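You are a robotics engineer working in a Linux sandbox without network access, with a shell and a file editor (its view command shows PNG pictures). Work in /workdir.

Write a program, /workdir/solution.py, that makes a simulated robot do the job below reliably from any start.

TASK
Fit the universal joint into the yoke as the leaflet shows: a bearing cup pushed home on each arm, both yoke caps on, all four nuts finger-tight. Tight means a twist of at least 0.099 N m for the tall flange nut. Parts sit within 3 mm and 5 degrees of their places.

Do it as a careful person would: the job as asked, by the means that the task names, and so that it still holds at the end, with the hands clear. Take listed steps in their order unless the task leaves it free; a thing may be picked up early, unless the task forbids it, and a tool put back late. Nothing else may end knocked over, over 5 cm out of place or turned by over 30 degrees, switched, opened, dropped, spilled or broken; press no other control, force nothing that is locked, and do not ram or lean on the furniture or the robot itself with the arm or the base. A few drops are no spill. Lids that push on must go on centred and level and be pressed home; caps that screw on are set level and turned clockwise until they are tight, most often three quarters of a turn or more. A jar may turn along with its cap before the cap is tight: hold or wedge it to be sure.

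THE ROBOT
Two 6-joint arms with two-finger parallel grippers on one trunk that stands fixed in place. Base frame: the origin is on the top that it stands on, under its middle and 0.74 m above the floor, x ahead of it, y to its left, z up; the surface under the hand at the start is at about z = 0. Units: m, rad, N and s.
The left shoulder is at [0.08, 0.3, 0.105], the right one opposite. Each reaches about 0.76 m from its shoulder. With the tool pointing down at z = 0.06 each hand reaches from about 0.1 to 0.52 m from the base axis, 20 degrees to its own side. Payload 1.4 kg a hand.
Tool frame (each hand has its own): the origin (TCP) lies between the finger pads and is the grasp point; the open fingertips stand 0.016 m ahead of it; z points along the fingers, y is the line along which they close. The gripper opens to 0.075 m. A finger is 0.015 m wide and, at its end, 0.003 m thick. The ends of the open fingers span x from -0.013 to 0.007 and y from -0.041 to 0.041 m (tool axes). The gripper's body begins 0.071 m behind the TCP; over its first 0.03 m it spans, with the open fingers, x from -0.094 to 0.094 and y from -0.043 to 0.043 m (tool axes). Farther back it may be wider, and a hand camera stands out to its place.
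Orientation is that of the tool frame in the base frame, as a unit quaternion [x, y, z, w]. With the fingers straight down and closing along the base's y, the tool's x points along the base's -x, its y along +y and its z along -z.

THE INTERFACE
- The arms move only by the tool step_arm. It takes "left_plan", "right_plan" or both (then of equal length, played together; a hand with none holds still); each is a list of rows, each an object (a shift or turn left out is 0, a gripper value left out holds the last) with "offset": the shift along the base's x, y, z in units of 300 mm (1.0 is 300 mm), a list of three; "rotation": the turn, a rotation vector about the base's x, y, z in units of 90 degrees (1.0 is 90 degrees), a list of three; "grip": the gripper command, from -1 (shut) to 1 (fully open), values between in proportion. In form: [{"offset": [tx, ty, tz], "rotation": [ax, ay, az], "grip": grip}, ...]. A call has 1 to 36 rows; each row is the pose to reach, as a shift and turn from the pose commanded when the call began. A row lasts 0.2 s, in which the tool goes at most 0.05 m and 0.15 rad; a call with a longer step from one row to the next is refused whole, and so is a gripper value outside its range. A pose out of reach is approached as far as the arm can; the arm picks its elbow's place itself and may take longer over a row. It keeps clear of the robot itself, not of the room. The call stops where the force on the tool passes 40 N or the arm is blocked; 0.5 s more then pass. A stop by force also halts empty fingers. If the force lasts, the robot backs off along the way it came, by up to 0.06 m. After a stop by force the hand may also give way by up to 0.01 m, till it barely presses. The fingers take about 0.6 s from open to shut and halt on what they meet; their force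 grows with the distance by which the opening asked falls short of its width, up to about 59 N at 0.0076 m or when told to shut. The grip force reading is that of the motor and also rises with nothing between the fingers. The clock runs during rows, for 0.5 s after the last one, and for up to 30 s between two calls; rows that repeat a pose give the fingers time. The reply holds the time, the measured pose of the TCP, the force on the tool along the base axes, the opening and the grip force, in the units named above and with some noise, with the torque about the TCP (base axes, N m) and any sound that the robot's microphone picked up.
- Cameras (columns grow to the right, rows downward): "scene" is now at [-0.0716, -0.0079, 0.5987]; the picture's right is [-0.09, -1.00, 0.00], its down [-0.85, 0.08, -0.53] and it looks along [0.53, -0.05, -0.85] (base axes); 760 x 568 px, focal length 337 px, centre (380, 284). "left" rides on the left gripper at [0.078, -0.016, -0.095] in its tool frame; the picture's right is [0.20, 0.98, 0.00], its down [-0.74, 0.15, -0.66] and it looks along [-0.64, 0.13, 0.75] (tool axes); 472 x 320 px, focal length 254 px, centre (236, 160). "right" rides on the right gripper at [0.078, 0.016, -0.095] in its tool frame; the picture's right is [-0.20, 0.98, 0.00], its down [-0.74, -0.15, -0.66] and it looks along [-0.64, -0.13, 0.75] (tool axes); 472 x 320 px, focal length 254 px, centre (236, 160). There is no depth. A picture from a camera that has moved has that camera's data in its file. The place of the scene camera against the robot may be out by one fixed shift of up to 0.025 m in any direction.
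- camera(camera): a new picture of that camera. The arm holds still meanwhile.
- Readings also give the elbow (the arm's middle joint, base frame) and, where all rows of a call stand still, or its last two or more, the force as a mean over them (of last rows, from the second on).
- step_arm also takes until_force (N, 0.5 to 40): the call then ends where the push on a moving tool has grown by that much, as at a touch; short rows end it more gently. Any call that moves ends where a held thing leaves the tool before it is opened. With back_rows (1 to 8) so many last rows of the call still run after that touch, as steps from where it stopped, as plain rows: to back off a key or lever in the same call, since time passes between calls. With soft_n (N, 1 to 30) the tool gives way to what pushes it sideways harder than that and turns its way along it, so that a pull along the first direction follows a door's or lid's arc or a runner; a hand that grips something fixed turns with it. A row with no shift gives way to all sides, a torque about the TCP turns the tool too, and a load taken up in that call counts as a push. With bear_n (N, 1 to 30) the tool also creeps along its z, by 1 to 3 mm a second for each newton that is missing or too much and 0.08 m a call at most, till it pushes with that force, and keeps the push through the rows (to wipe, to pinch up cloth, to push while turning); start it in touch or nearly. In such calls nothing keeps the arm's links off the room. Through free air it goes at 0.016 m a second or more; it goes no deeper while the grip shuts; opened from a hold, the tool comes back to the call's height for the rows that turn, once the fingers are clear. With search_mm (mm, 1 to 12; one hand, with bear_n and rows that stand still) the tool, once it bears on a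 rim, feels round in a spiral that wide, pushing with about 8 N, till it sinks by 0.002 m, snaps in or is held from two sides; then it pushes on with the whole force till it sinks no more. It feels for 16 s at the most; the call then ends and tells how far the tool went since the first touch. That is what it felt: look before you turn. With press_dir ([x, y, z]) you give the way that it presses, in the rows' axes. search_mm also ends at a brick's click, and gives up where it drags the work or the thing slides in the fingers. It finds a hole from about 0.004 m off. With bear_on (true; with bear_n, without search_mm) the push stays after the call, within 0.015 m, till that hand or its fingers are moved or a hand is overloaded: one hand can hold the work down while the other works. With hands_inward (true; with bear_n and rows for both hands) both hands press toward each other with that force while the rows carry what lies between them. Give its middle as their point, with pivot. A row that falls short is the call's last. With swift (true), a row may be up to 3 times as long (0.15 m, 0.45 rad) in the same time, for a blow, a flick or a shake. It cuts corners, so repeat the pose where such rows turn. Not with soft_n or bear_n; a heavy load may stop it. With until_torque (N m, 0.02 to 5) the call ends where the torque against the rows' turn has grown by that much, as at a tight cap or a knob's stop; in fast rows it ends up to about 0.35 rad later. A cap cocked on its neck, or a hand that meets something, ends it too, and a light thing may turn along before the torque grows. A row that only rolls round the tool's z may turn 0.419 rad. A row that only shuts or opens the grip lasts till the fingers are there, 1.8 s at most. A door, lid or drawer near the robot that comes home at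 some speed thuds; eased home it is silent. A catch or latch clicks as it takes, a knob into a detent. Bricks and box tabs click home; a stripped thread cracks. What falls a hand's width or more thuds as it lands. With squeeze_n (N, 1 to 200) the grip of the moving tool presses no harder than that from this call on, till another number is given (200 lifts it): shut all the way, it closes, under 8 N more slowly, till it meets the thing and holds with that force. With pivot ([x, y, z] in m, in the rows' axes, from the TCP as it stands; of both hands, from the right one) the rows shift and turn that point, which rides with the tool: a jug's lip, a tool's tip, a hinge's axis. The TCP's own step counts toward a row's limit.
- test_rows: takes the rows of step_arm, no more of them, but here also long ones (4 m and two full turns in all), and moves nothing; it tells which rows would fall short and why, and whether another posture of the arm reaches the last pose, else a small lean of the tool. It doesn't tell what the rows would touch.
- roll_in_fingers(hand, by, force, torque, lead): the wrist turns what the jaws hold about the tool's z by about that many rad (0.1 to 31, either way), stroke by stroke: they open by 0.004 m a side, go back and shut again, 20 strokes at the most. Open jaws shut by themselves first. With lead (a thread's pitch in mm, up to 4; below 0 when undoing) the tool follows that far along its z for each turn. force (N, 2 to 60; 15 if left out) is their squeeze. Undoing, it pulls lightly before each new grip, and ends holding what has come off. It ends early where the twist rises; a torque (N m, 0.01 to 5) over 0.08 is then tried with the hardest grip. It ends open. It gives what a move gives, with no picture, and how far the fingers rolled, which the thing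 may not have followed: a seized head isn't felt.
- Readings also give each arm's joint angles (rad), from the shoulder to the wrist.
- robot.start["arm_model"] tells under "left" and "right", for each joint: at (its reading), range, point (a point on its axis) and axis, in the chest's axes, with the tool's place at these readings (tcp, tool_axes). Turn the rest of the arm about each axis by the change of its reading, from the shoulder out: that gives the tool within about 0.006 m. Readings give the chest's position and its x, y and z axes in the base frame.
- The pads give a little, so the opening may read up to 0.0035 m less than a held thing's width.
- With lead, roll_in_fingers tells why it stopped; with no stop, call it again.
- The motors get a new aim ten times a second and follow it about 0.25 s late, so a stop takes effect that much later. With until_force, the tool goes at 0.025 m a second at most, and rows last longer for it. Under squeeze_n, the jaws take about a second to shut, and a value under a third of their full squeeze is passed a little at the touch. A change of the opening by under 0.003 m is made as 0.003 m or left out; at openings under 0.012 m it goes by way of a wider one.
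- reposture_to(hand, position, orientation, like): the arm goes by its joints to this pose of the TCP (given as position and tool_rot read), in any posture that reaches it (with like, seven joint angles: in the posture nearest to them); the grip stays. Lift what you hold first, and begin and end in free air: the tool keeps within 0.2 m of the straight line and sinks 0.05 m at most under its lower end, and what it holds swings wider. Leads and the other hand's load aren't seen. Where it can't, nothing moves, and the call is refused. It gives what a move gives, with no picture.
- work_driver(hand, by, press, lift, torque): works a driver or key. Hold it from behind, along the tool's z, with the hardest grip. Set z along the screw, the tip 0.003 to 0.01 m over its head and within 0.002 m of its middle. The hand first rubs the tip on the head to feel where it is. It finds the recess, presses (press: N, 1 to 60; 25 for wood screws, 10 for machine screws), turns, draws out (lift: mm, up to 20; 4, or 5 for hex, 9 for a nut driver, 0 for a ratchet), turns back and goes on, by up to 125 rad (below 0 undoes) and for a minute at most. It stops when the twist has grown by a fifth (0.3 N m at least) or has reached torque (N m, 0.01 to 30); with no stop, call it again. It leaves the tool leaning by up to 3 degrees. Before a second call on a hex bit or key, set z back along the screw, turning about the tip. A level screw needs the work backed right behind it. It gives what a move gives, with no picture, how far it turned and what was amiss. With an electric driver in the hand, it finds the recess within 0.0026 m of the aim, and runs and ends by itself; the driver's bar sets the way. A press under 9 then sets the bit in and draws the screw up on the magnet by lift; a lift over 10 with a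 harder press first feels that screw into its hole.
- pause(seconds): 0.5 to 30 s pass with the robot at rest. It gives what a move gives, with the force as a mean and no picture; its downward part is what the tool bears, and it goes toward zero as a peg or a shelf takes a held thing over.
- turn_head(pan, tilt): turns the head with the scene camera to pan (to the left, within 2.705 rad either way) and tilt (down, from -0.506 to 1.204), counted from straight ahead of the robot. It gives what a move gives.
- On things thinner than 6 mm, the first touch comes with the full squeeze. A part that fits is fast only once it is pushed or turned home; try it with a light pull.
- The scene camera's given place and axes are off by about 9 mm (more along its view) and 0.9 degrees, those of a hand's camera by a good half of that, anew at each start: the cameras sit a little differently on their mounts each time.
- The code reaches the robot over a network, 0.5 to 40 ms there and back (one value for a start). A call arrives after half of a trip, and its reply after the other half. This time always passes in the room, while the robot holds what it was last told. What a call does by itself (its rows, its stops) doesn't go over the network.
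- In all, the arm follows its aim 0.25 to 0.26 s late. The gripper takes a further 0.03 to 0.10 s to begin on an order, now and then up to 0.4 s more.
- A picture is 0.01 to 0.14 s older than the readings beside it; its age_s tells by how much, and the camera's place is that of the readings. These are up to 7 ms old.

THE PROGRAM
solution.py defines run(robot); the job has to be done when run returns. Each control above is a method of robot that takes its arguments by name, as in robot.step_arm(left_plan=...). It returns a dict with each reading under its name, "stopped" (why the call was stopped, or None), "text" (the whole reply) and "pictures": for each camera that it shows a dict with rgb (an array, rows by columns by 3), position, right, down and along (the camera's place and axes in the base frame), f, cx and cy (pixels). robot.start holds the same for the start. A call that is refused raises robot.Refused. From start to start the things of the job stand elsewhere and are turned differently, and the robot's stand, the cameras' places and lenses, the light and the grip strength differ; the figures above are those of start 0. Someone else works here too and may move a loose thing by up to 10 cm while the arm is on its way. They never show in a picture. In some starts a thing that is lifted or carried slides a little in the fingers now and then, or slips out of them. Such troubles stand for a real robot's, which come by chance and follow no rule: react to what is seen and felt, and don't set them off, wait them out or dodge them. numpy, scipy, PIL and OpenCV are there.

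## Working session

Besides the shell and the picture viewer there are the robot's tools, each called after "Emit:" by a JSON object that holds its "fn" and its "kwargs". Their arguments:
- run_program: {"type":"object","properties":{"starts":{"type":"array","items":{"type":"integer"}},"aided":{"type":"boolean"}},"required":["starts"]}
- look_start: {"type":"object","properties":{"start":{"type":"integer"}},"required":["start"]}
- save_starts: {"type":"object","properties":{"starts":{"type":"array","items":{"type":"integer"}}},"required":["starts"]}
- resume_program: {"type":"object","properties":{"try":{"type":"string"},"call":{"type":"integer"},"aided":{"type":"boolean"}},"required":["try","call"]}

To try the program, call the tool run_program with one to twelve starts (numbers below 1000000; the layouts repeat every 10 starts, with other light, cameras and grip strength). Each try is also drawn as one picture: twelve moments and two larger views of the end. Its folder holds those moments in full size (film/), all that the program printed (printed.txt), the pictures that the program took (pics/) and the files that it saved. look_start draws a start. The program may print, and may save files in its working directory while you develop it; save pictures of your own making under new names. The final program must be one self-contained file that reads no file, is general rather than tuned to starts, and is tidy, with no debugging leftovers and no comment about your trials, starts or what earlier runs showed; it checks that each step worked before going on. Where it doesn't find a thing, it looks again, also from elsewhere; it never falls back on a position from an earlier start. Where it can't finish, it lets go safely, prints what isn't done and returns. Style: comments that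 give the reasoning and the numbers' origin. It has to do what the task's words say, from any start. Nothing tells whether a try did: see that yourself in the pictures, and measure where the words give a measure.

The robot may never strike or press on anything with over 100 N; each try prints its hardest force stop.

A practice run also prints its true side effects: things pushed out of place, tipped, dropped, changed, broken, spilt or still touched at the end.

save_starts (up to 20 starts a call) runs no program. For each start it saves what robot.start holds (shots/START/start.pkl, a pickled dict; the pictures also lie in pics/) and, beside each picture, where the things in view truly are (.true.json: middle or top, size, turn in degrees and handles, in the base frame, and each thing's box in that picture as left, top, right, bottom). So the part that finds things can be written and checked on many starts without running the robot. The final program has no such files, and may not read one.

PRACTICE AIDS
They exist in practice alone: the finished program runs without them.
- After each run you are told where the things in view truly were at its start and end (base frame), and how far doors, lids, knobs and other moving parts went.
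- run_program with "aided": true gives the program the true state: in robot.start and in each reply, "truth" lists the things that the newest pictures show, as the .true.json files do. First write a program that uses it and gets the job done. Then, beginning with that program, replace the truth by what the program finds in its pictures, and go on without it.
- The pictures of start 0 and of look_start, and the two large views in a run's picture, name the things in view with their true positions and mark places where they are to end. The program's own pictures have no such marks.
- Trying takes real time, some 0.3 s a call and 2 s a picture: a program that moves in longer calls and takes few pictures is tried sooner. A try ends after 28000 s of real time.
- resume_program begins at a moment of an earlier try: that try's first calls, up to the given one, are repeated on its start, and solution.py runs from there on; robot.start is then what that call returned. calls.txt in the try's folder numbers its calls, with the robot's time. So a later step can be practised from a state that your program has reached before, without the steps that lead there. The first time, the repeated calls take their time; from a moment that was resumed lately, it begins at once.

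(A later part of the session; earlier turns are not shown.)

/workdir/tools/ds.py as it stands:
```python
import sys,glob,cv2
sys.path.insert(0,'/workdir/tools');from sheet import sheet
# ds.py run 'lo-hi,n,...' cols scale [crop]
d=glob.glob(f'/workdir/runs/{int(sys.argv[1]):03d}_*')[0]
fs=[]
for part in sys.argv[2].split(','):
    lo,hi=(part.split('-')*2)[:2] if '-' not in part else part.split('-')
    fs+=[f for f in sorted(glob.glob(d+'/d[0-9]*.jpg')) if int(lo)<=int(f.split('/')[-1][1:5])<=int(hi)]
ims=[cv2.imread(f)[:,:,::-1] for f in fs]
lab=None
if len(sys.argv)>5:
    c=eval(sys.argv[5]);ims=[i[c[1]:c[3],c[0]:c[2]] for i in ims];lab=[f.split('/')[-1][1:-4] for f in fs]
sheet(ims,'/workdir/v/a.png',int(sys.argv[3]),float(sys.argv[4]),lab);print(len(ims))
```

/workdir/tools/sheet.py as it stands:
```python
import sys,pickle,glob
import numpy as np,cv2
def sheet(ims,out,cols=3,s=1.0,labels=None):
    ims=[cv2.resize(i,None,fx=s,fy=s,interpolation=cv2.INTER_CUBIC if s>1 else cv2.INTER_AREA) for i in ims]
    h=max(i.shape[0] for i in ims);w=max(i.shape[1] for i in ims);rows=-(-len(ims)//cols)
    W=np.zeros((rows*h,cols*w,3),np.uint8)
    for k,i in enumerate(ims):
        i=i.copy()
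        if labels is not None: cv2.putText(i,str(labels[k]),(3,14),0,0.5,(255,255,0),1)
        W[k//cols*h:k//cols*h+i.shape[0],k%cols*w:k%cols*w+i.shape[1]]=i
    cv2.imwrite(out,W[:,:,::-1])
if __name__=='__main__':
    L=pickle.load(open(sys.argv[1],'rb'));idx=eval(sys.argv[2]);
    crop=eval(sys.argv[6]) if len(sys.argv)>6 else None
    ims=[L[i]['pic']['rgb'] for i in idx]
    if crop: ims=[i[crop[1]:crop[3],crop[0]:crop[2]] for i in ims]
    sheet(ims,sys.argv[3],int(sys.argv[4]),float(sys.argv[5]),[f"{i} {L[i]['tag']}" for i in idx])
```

```bash
cd /workdir; cat tools/env.py tools/t7.py tools/t14.py src/draw.py; ls runs/030*/ | head -80; cut -c1-230 runs/030*/log.txt | head -120
```

```text
import sys,pickle,json,time,glob;sys.path.insert(0,'/workdir/tools')
from sheet import sheet
import os
for _m in ('geo','parts','vision','kinds','arm','bench','plan','scout','job','draw'):
    if os.path.exists(f'/workdir/src/{_m}.py'): exec(compile(open(f'/workdir/src/{_m}.py').read(),f'/workdir/src/{_m}.py','exec'))
np.set_printoptions(linewidth=200,suppress=True)
exec(open('/workdir/tools/env.py').read())
import builtins; print=builtins.print
ims=[]
for n in range(10):
  st=pickle.load(open(f'shots/{n}/start.pkl','rb'))
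  tr=json.load(open(glob.glob(f'shots/{n}/pics/*scene*.true.json')[0]))['things']
  ims.append(st['pictures']['scene']['rgb'])
  print(n,'head',st['head pan, tilt'],'R',st['right_position'],'L',st['left_position'])
  print('   ',' | '.join(f"{t['name'].split()[-1]} {t['centre'][0]*1e3:.0f},{t['centre'][1]*1e3:.0f},{t['centre'][2]*1e3:.0f} y{t['yaw']:.0f} t{t['tilt']}" for t in tr))
sheet(ims[:6],'v/a.png',3,0.85,list(range(6)))
sheet(ims[6:],'v/b.png',2,0.9,list(range(6,10)))
# offline planner test with true places
exec(open('/workdir/tools/env.py').read())
class R: Refused=KeyError
def true_thing(x,sh):
    k={k.name:k for k in KINDS}.get(x['name'].split()[-1])
    if k is None or 'leaflet' in x['name']: return None
    c=np.array(x['centre'])+np.r_[sh,0]
    T=lying_at(c,x['yaw']*DEG)
    if k is CUPS: T=T@spin(math.pi/2*EZ)
    if k is NUTS and x['tilt']>45: T=T@spin(-math.pi/2*EX)
    return Thing(k,T)
def setup(n):
  st=pickle.load(open(f'shots/{n}/start.pkl','rb')); r=R(); r.start=st; f=Fitter(r)
  f.head_picture=lambda pan: Picture(st['pictures']['scene'])
  f.survey(); b=f.bench; f.goals=list(plan_of_work(b.yoke))
  tr=json.load(open(glob.glob(f'shots/{n}/pics/*scene*.true.json')[0]))['things']
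  sh=b.yoke[:2,3]-pickle.load(open('v/lay.pkl','rb'))[n%10][:2,3]
  b.labels[(b.labels==UNSEEN)&b.top]=GREEN
  for x in tr:
    t=true_thing(x,sh)
    if t: b.enter(t)
  b.labels[b.labels>=DARK]=GREEN;b.refresh()
  for h in f.hands: h.calibrated=True; h.chain.base=h.told_base+np.r_[sh,0]
  return f
def desc(T): 
    z=T[:3,2]; return f'{fmt(T[:3,3]*1e3,0)} lean {math.acos(-0.999999*z[2])/DEG:.0f}'
if __name__=='__main__':
 for n in eval(sys.argv[1]):
  f=setup(n); b=f.bench; print('== start',n)
  for g in f.goals:
    known=[t for t in b.loose if t.kind is g.kind]
    if not known: print(g.name,'none'); g.thing=Thing(g.kind,g.seat); b.fitted.append(g.thing); continue
    thing=min(known,key=lambda t:size(t.place[:3,3]-b.yoke[:3,3]))
    t=time.time(); P=Planner(f.room,g,f.seat(g)); txt=f'{g.name[4:]:28s} {fmt(thing.place[:3,3]*1e3,0)} direct '+fmt([P.direct[h].min() for h in f.hands])
    for k in range(5):
        c=P.pick(thing)
        if not np.isfinite(c.cost): txt+=' NO PICK'; b.loose.remove(thing); break
        txt+=f' | {c.hand.side[0]} {c.cost:.1f} w{c.width*1e3:.0f} lean{math.acos(-0.999999*(thing.place@c.grasp)[2,2])/DEG:.0f}'
        b.loose.remove(thing)
        d=P.put(c.hand,c.grasp,c.width)
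        if not np.isfinite(d.cost): txt+=' NO PUT'; break
        if d.short is not None: txt+=f' seat {d.cost:.1f} short {d.short*1e3:.0f} lean{math.acos(-0.999999*(g.seat@d.place@c.grasp)[2,2])/DEG:.0f}'; break
        thing=Thing(g.kind,g.kind.at_rest(d.place)); txt+=f' stop {d.cost:.1f} {fmt(thing.place[:3,3]*1e3,0)}'; b.loose.append(thing)
    g.thing=Thing(g.kind,g.seat); b.fitted.append(g.thing)
    if g.kind is NUTS: txt+=' strokes '+' '.join(f'{s.cost:.1f}/{(s.short or 0)/DEG:.0f}' for s in (f.stroke(h,g.thing) for h in f.hands))
    print(txt,f'{time.time()-t:.1f}s',flush=True)


import pickle as _pk
def draw(pic,items,s=3,crop=None,rgb=None):
    im=cv2.resize(np.clip(pic.smooth,0,255).astype(np.uint8) if rgb is None else rgb,None,fx=s,fy=s,interpolation=cv2.INTER_CUBIC)
    cols=[(255,0,255),(0,255,255),(255,255,0),(255,80,0),(0,255,0)]
    for k,(shape,T) in enumerate(items):
        w,q,pixels,normals=pic.trace(shape,T,items[:k]+items[k+1:])
        for p,n in zip(pixels,normals):
            t=n[::-1]*[1,-1]*0.7
            a,b=((p+0.5-t)*s-0.5)*16,((p+0.5+t)*s-0.5)*16
            cv2.line(im,tuple(int(v) for v in a),tuple(int(v) for v in b),cols[k%5],1,cv2.LINE_AA,4)
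    if crop: im=im[int(crop[1]*s):int(crop[3]*s),int(crop[0]*s):int(crop[2]*s)]
    return im
SC=np.array([1e3]*3+[180/np.pi]*3)
def fmt(v,n=1): return '['+' '.join(f'{x:.{n}f}' for x in np.ravel(v))+']'
def g6(A,B): return fmt(gap(A,B)*SC)
def p6(T): return g6(np.eye(4),T)

def mapimg(b,s=2):
    pal=np.array([(0,0,0),(40,140,60),(200,160,90),(40,60,200),(255,0,255),(255,255,0)],np.uint8)
    im=pal[b.labels];im[b.walls]=im[b.walls]//2+110
    im=cv2.resize(im,None,fx=s,fy=s,interpolation=cv2.INTER_NEAREST)
    for sh,T in b.assembly()+b.leaflet+[(t.kind.shape,t.place) for t in b.loose]:
        for c,_ in sh.pieces[:1 if sh is YOKE else 99]:
            p=((carry(T,c)[:,:2]-MAP_CORNER)/CELL+0.5)*s
            cv2.polylines(im,[cv2.convexHull(p[:,::-1].round().astype(np.int32))],True,(255,255,255),1)
    return im[::-1,::-1].copy()
calls.txt
ck_0004.pkl
ck_0027.pkl
ck_0042.pkl
ck_0044.pkl
ck_0063.pkl
ck_0065.pkl
ck_0069.pkl
ck_0071.pkl
ck_0075.pkl
ck_0081.pkl
ck_0091.pkl
ck_0097.pkl
ck_0099.pkl
ck_0110.pkl
ck_0119.pkl
ck_0130.pkl
ck_0134.pkl
ck_0140.pkl
ck_0142.pkl
ck_0146.pkl
ck_0155.pkl
ck_0157.pkl
ck_0159.pkl
ck_0163.pkl
ck_0165.pkl
ck_0167.pkl
ck_0169.pkl
ck_0171.pkl
ck_0173.pkl
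ck_0175.pkl
ck_0177.pkl
ck_0179.pkl
ck_0181.pkl
ck_0183.pkl
ck_0185.pkl
ck_0187.pkl
ck_0189.pkl
ck_0191.pkl
d0006.jpg
d0008.jpg
d0010.jpg
d0012.jpg
d0014.jpg
d0016.jpg
d0018.jpg
d0020.jpg
d0022.jpg
d0024.jpg
d0027.jpg
d0029.jpg
d0031.jpg
d0033.jpg
d0035.jpg
d0037.jpg
d0039.jpg
d0044.jpg
d0046.jpg
d0049.jpg
d0051.jpg
d0053.jpg
d0055.jpg
d0057.jpg
d0059.jpg
d0061.jpg
d0063.jpg
d0065.jpg
d0067.jpg
d0069.jpg
d0071.jpg
d0073.jpg
d0075.jpg
d0077.jpg
d0079.jpg
d0081.jpg
d0083.jpg
d0085.jpg
d0089.jpg
d0091.jpg
d0093.jpg
[0] > survey t=0.0 real=1
[4] < survey [255.1 -156.8 0.0 0.0 0.0 -89.9] leaflet [555.5 -114.0 0.0 0.0 0.0 -84.0]
[4] > pick the spider t=4.4 real=8
[4] > visit [335.2 -51.6 8.0] t=4.4 real=8
[4] > calibrate left t=4.4 real=8
[4] > park t=4.4 real=8
[5]    travel ->  (0.1s) left miss[0.3 2.3 -0.2 0.3 0.0 0.4] q=[-64 14 85 53 5 9]
[6]    calibrate -> [0.0] (0.1s) 
[7]    travel ->  (0.1s) left miss[0.6 -1.7 -1.0 -0.0 -0.2 -0.1] q=[-39 10 93 54 40 58]
[8]    calibrate -> [0.2 0.2] (0.1s) 
[9]    travel ->  (0.1s) left miss[-1.2 -0.4 3.4 -0.7 0.2 -0.1] q=[-49 37 48 84 29 68]
[10]    calibrate -> [0.5 0.8 1.0] (0.1s) 
[11]    travel ->  (0.1s) left miss[0.0 0.5 -2.7 0.3 0.4 -0.4] q=[-54 -14 120 32 15 16]
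[12]    calibrate -> [1.5 1.1 1.1 1.2] (0.1s) 
[13]    travel ->  (0.1s) left miss[0.7 -1.1 -0.0 -0.1 -0.2 0.7] q=[-49 3 108 32 27 31]
[14]    calibrate -> [1.3 0.9 1.2 1.4 0.7] (0.1s) 
[15]    travel ->  (0.1s) left miss[-0.8 -1.1 0.9 -0.0 0.6 -0.3] q=[-52 25 67 69 24 49]
[16]    calibrate -> [1.5 1.1 0.9 1.3 0.9 1.3] (0.1s) 
[16] < calibrate errors [-0.3 -1.3 0.8 -0.5 -2.0 -0.0 -0.0 2.1 0.7 0.2 0.0 -0.0] base [-21.1 -17.1 0.0] true [-19.9 -11.8 0.0] mount [-8.1 -0.6 2.2 0.4 0.1 -0.2] 0.96
[16] > visit [335.2 -51.6 8.0]   t=24.3 real=28
[17]    travel ->  (0.1s) left miss[-1.1 1.1 1.0 0.1 -0.1 -0.7] q=[-46 34 69 66 10 43]
[18]       fit YOKE 0.66 n141 [1.2 0.4 -0.1 0.5 0.2 -0.1]
[18] > take_in  [335.2 -51.6 8.0] t=26.4 real=30
[18]    identify  [342.4 -51.8 8.0] -> spider[335.8 -49.5 12.0 0.0 0.0 80.3] truth [1 -0 0] y80.0 t0 (2.0s) 
[18] < take_in 
[18]    find spider [255.1 -156.8 0.0] -> spider[335.8 -49.5 12.0 0.0 0.0 80.3] truth [1 -0 0] y80.0 t0 (6.3s) 
[18]    pick spider[335.8 -49.5 12.0 0.0 0.0 80.3] truth [1 -0 0] y80.0 t0 -> Choice(0.8 left w=0.034 short=None grasp[4.1 4.1 19.6 144.5 59.8 -52.6]) (0.0s) 
[19]    travel ->  (0.1s) left miss[0.3 0.9 -3.0 0.4 0.1 -0.0] q=[-47 14 109 17 5 6]
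[20]       fit YOKE 0.77 n150 [-0.6 -1.6 0.1 -0.4 -0.3 1.2]
[20]       fit SPIDER 0.74 n225 [-0.9 0.5 0.0 0.3 0.1 -0.9]
[20]    relocate -> [338.0 -50.5 12.0 0.3 -0.1 79.3] (0.2s) truth [-1 1 -0] y80.0 t0
[21]    glide ->  (0.0s) miss[0.1 -0.0 3.4 0.0 0.1 0.0] at[334.9 -45.8 47.0 66.8 126.5 -24.0] w=48.0 g=0.1 F=[-0.2, 0.6, 1.9] M=[0.05, 0.03, -0.05]
[22]       fit YOKE 0.61 n152 [-0.3 -0.0 -0.7 0.6 -0.0 -0.0]
[22]       fit SPIDER 0.73 n240 [1.6 -1.5 -0.9 0.0 0.3 -0.2]
[22]    relocate -> [337.9 -51.1 11.1 0.2 0.2 79.1] (0.2s) truth [-1 1 1] y80.0 t0
[23]    glide ->  (0.0s) miss[0.4 0.2 -0.2 -0.5 -0.2 0.3] at[335.2 -46.1 30.5 66.3 126.1 -24.9] w=48.0 g=0.0 F=[-0.4, 0.3, 2.6] M=[0.04, 0.02, -0.08]
[24]       fit YOKE 0.68 n122 [-0.6 0.3 -0.2 0.0 0.1 -1.2]
[24]       fit SPIDER 0.67 n221 [2.6 -1.7 -0.8 -0.4 0.1 1.3]
[24]    relocate -> [336.6 -49.8 11.2 -0.3 0.4 80.3] (0.2s) truth [1 0 1] y80.0 t0
[25]    open_to 0 ->  (0.0s) at[334.1 -44.6 30.5 64.9 126.6 -24.3] w=33.5 g=30.8 F=[1.0, 0.4, 1.6] M=[0.13, 0.02, 0.01]
[26]    glide ->  (0.0s) miss[-5.3 4.8 -9.5 1.7 1.5 -0.1] at[328.9 -39.9 56.0 65.9 128.6 -23.6] w=33.5 g=30.6 F=[1.0, 0.1, -5.7] M=[-0.04, -0.03, -0.05]
[27]       fit YOKE 0.63 n169 [0.4 -0.3 2.1 -0.6 0.2 -0.2]
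[27]       fit SPIDER 0.68 n209 [-0.2 0.1 0.0 0.2 0.5 0.3]
[27]    watch ->  (0.1s) held[8.3 -0.1 18.2 -143.9 -59.4 53.2] in yoke[-113.7 75.7 36.0 2.9 3.0 170.7] truth [0 0 0] y80.0 t2
[27] > put the spider t=38.6 real=42
[27]    put left [3.9 3.9 19.3 143.9 59.4 -53.2] 0.0345 -> Choice(0.3 left w=None short=0.0  place[0.0 0.0 0.0 0.0 0.0 180.0]) (0.0s) 
[27] > insert the spider left Choice(0.3 left w=None short=0.0  place[0.0 0.0 0.0 0.0 0.0 180.0]) t=38.6 real=42
[28]    travel ->  (2.0s) left miss[0.9 2.8 1.9 1.0 -0.4 -0.1] q=[-68 22 88 33 -15 -17]
[29]       fit YOKE 0.78 n248 [1.6 -0.7 1.8 -0.3 0.4 0.1]
[29]       fit SPIDER 0.66 n194 [-0.6 0.5 0.1 0.1 -0.0 -0.3]
[29]    watch ->  (0.1s) held[8.9 -0.1 17.6 -143.7 -59.8 53.2] in yoke[-4.2 -1.4 89.2 2.1 -1.3 179.5] truth [1 -0 -0] y89.0 t1
[30]    glide ->  (0.0s) miss[0.2 0.9 -0.2 0.3 -0.1 -0.1] at[252.0 -152.5 103.0 53.9 130.4 -19.4] w=33.5 g=30.0 F=[-2.4, 3.7, -4.6] M=[0.09, 0.01, -0.02]
[31]       fit YOKE 0.82 n232 [1.8 0.5 -0.6 0.0 0.0 0.1]
[31]       fit SPIDER 0.64 n190 [0.3 -0.4 -0.1 -0.2 -0.0 0.1]
[31]    watch ->  (0.1s) held[8.5 -0.2 18.1 -143.9 -59.6 53.0] in yoke[-0.0 -1.2 84.2 0.0 0.3 -180.0] truth [0 -0 -0] y90.0 t0
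[32]    glide ->  (0.0s) miss[0.2 -1.1 1.0 -0.1 -0.2 0.2] at[251.7 -154.1 101.3 53.6 130.3 -19.5] w=33.5 g=30.6 F=[0.2, 0.1, -1.8] M=[0.08, 0.01, 0.05]
[33]       fit YOKE 0.76 n232 [-0.6 0.1 -0.2 0.2 0.0 0.1]
[33]       fit SPIDER 0.64 n190 [0.1 -0.1 -0.1 -0.0 -0.1 -0.2]
[33]    watch ->  (0.1s) held[8.5 -0.2 18.2 -143.8 -59.9 52.8] in yoke[1.3 1.0 82.1 -0.5 -0.5 180.0] truth [-0 0 -0] y90.0 t0
[34]    glide ->  (0.0s) miss[0.2 -0.8 -0.3 -0.4 0.1 0.0] at[251.6 -153.7 100.1 53.5 130.6 -20.0] w=33.5 g=30.2 F=[-0.9, 3.2, -3.5] M=[-0.02, -0.04, -0.04]
[35]       fit YOKE 0.71 n236 [0.3 0.0 0.4 -0.1 0.2 0.0]
[35]       fit SPIDER 0.67 n184 [0.1 -0.1 -0.0 -0.1 -0.1 0.0]
[35]    watch ->  (0.1s) held[8.4 -0.2 18.3 -143.9 -59.9 52.7] in yoke[1.0 -0.1 80.2 0.6 0.2 -180.0] truth [0 0 -0] y90.0 t0
[36]    glide ->  (0.0s) miss[0.3 -1.2 -0.0 -0.4 -0.1 0.1] at[251.6 -154.1 100.4 53.5 130.6 -19.7] w=33.5 g=31.1 F=[-2.5, 4.6, -5.1] M=[-0.03, -0.03, 0.03]
[37]       fit YOKE 0.79 n235 [0.1 0.0 -0.0 0.1 -0.2 0.1]
[37]       fit SPIDER 0.71 n187 [-0.1 0.1 0.0 0.1 0.1 0.0]
[37]    watch ->  (0.1s) held[8.5 -0.2 18.3 -143.8 -59.8 52.9] in yoke[1.3 0.2 81.0 0.6 -0.4 -180.0] truth [1 0 -0] y90.0 t1
[38]    glide ->  (0.0s) miss[-1.0 1.1 0.2 -0.0 0.4 -0.1] at[250.3 -151.8 85.1 54.0 130.9 -19.8] w=33.5 g=30.6 F=[-1.5, -0.3, -1.4] M=[0.08, 0.09, 0.04]
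[39]       fit YOKE 0.74 n265 [-0.8 0.1 -0.3 0.0 -0.1 -0.2]
[39]       fit SPIDER 0.69 n152 [-0.4 0.4 0.2 0.3 0.1 0.3]
[39]    watch ->  (0.1s) held[8.7 -0.2 17.8 -143.8 -59.5 53.4] in yoke[-1.3 -0.8 66.3 -0.4 -1.1 -179.7] truth [1 -0 -0] y90.0 t1
[40]    glide ->  (0.0s) miss[-0.2 -0.1 1.3 -0.0 0.2 -0.2] at[251.4 -153.2 85.5 54.2 130.3 -20.1] w=33.5 g=30.4 F=[1.4, -2.8, 2.2] M=[0.14, 0.07, 0.02]
[41]    open_to 0.0405 ->  (0.0s) at[251.0 -153.1 85.1 54.2 130.4 -20.1] w=40.5 g=0.0 F=[0.0, -0.4, 0.5] M=[0.02, 0.02, 0.0]
[42]    glide ->  (0.0s) miss[3.8 -7.5 4.1 -1.7 -1.0 -0.1] at[243.9 -149.1 110.2 53.2 128.7 -21.2] w=40.5 g=0.0 F=[1.1, -1.4, -0.9] M=[-0.03, 0.0, -0.07]
[42] > finish the spider t=56.3 real=60
[42] > check the spider t=56.3 real=60
[42] > visit [255.1 -156.8 78.0] spider[254.8 -156.8 66.3 -0.2 0.2 -90.1] truth [1 -1 -0] y90.0 t0 [0.0 0.0 1000.0] t=56.3 real=60
[43]    travel ->  (0.1s) left miss[-0.4 1.0 0.5 0.3 0.6 -0.3] q=[-70 9 102 28 -17 -18]
[44]       fit YOKE 0.72 n262 [1.1 -0.7 0.8 -0.1 0.5 0.1]
[44]       fit SPIDER 0.72 n190 [-0.3 0.4 0.6 -0.1 -0.7 -0.4]
[44]       fit SPIDER 0.64 n188 [0.5 -0.9 -0.3 0.2 -0.1 -0.5]
[44]       fit SPIDER 0.69 n189 [0.5 -0.9 -1.6 -0.1 -0.2 -0.7]
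[44]    measure -> <<run_path>.Match object at 0x7fd14bc72040> (0.3s) 0.72 n190 in yoke[-0.4 -0.3 66.6 0.7 -0.1 -0.4] truth [1 -1 -1] y90.0 t0
[44] > pick the cup of the first saddle t=58.5 real=63
[44] > visit [112.8 -178.2 8.0] t=58.5 real=63
[45]    travel ->  (0.2s) left miss[0.8 1.4 0.6 -0.3 -0.1 1.1] q=[-77 6 122 7 9 9]
[46]       fit YOKE 0.73 n173 [-0.3 -0.9 1.3 0.4 0.7 0.3]
[46] > take_in  [112.8 -178.2 8.0] t=63.0 real=66
[46]    identify  [112.8 -178.2 8.0] -> nut[112.2 -176.6 6.5 0.0 0.0 37.3] truth [-0 1 0] y67.0 t0 (2.0s) 
[46] < take_in 
[46] > visit [303.8 -341.7 8.0] t=63.0 real=68
[46] > calibrate right t=63.0 real=68
[46] > park t=63.0 real=68
[47]    travel ->  (0.4s) left miss[-0.7 -2.2 0.5 -0.6 -0.4 -0.7] q=[-1 23 75 80 -1 1]
[48]    travel ->  (0.1s) right miss[0.9 -0.8 -0.7 0.0 -0.0 -0.0] q=[36 -14 105 74 -2 -9]
[49]    calibrate -> [0.1] (0.1s) 
[50]    travel ->  (0.1s) right miss[-1.3 1.3 0.3 -0.0 0.3 0.1] q=[80 -26 127 69 44 75]
[51]    calibrate -> [0.2 0.3] (0.1s) 
[52]    travel ->  (0.1s) right miss[0.8 -2.3 0.3 -0.3 -0.3 -0.4] q=[-7 -24 126 71 -44 -79]
[53]    calibrate -> [0.2 0.2 0.1] (0.1s) 
[54]    travel ->  (0.1s) right miss[-2.2 2.2 -0.6 0.9 0.6 0.5] q=[12 -20 115 71 -28 -60]
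[55]    calibrate -> [0.5 0.1 0.5 0.8] (0.1s) 
[56]    travel ->  (0.1s) right miss[1.1 0.0 0.1 -0.1 0.2 0.1] q=[56 -21 115 69 24 52]
[57]    calibrate -> [0.4 0.4 0.5 0.8 0.5] (0.1s) 
[58]    travel ->  (0.1s) right miss[0.0 0.4 -0.1 -0.4 0.3 -0.3] q=[68 -43 136 57 34 43]
[59]    calibrate -> [0.3 0.5 0.4 0.8 0.5 1.1] (0.1s) 
[59] < calibrate errors [0.5 -0.8 0.4 -3.3 0.5 0.9 0.0 1.2 -0.6 -1.5 0.0 0.0] base [-32.9 -13.6 0.0] true [-19.9 -11.8 0.0] mount [-2.6 -1.1 -0.0 0.1 0.4 -0.2] 0.96
[59] > visit [303.8 -341.7 8.0]   t=96.6 real=93
[60]    travel ->  (0.2s) right miss[0.2 -1.1 1.7 -0.4 -0.4 -0.5] q=[3 -20 134 39 16 29]
[61]       fit YOKE 0.00 n0 [0.0 0.0 0.0 0.0 0.0 0.0]
[61] > take_in  [303.8 -341.7 8.0] t=100.1 real=95
[61]    identify  [314.0 -307.3 8.0] -> cup[293.6 -303.4 13.5 0.0 0.0 5.6] truth [-9 3 8] y-86.0 t90 (2.0s) 
[61] < take_in 
[61]    find cup [255.1 -156.8 0.0] -> cup[293.6 -303.4 13.5 0.0 0.0 5.6] truth [-9 3 8] y-86.0 t90 (9.2s) 
[61]    pick cup[293.6 -303.4 13.5 0.0 0.0 5.6] truth [-9 3 8] y-86.0 t90 -> Choice(4.1 right w=0.027 short=None grasp[-11.7 0.0 11.9 0.0 140.0 0.0]) (0.1s) 
[62]    travel ->  (0.1s) right miss[-0.4 -0.3 -1.5 -0.0 0.4 0.4] q=[0 -29 147 22 -4 -4]
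[63]       fit YOKE 0.87 n22 [0.6 0.2 0.3 -0.2 -0.2 0.2]
[63]       fit CUP 0.53 n85 [-2.3 0.1 1.8 0.0 -0.3 10.1]
[63]    relocate -> [303.1 -300.8 15.3 0.0 -0.3 7.7] (0.1s) truth [-18 0 7] y-86.0 t90
[63] > pick the cup of the first saddle t=105.0 real=101
```

View /workdir/start0/pics/000_scene.png

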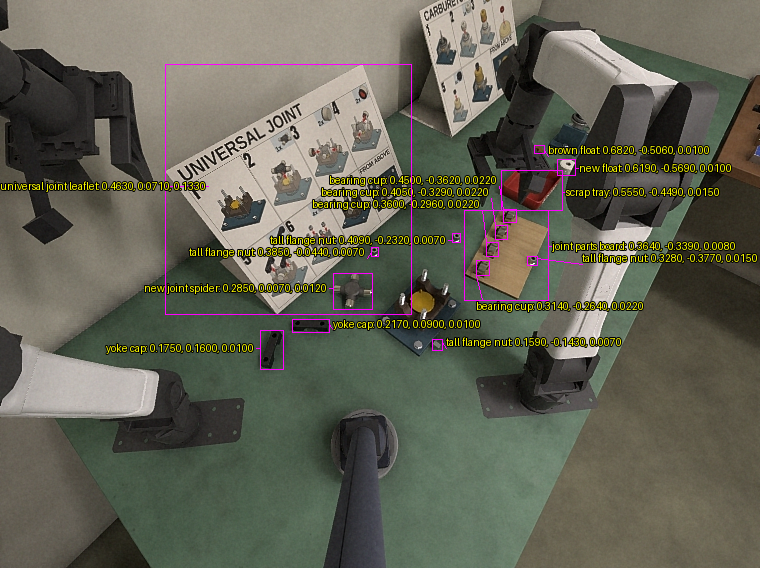

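```bash
cd /workdir; python3 tools/ds.py 30 '6-18,49-63' 4 0.45
```

```text
15
```

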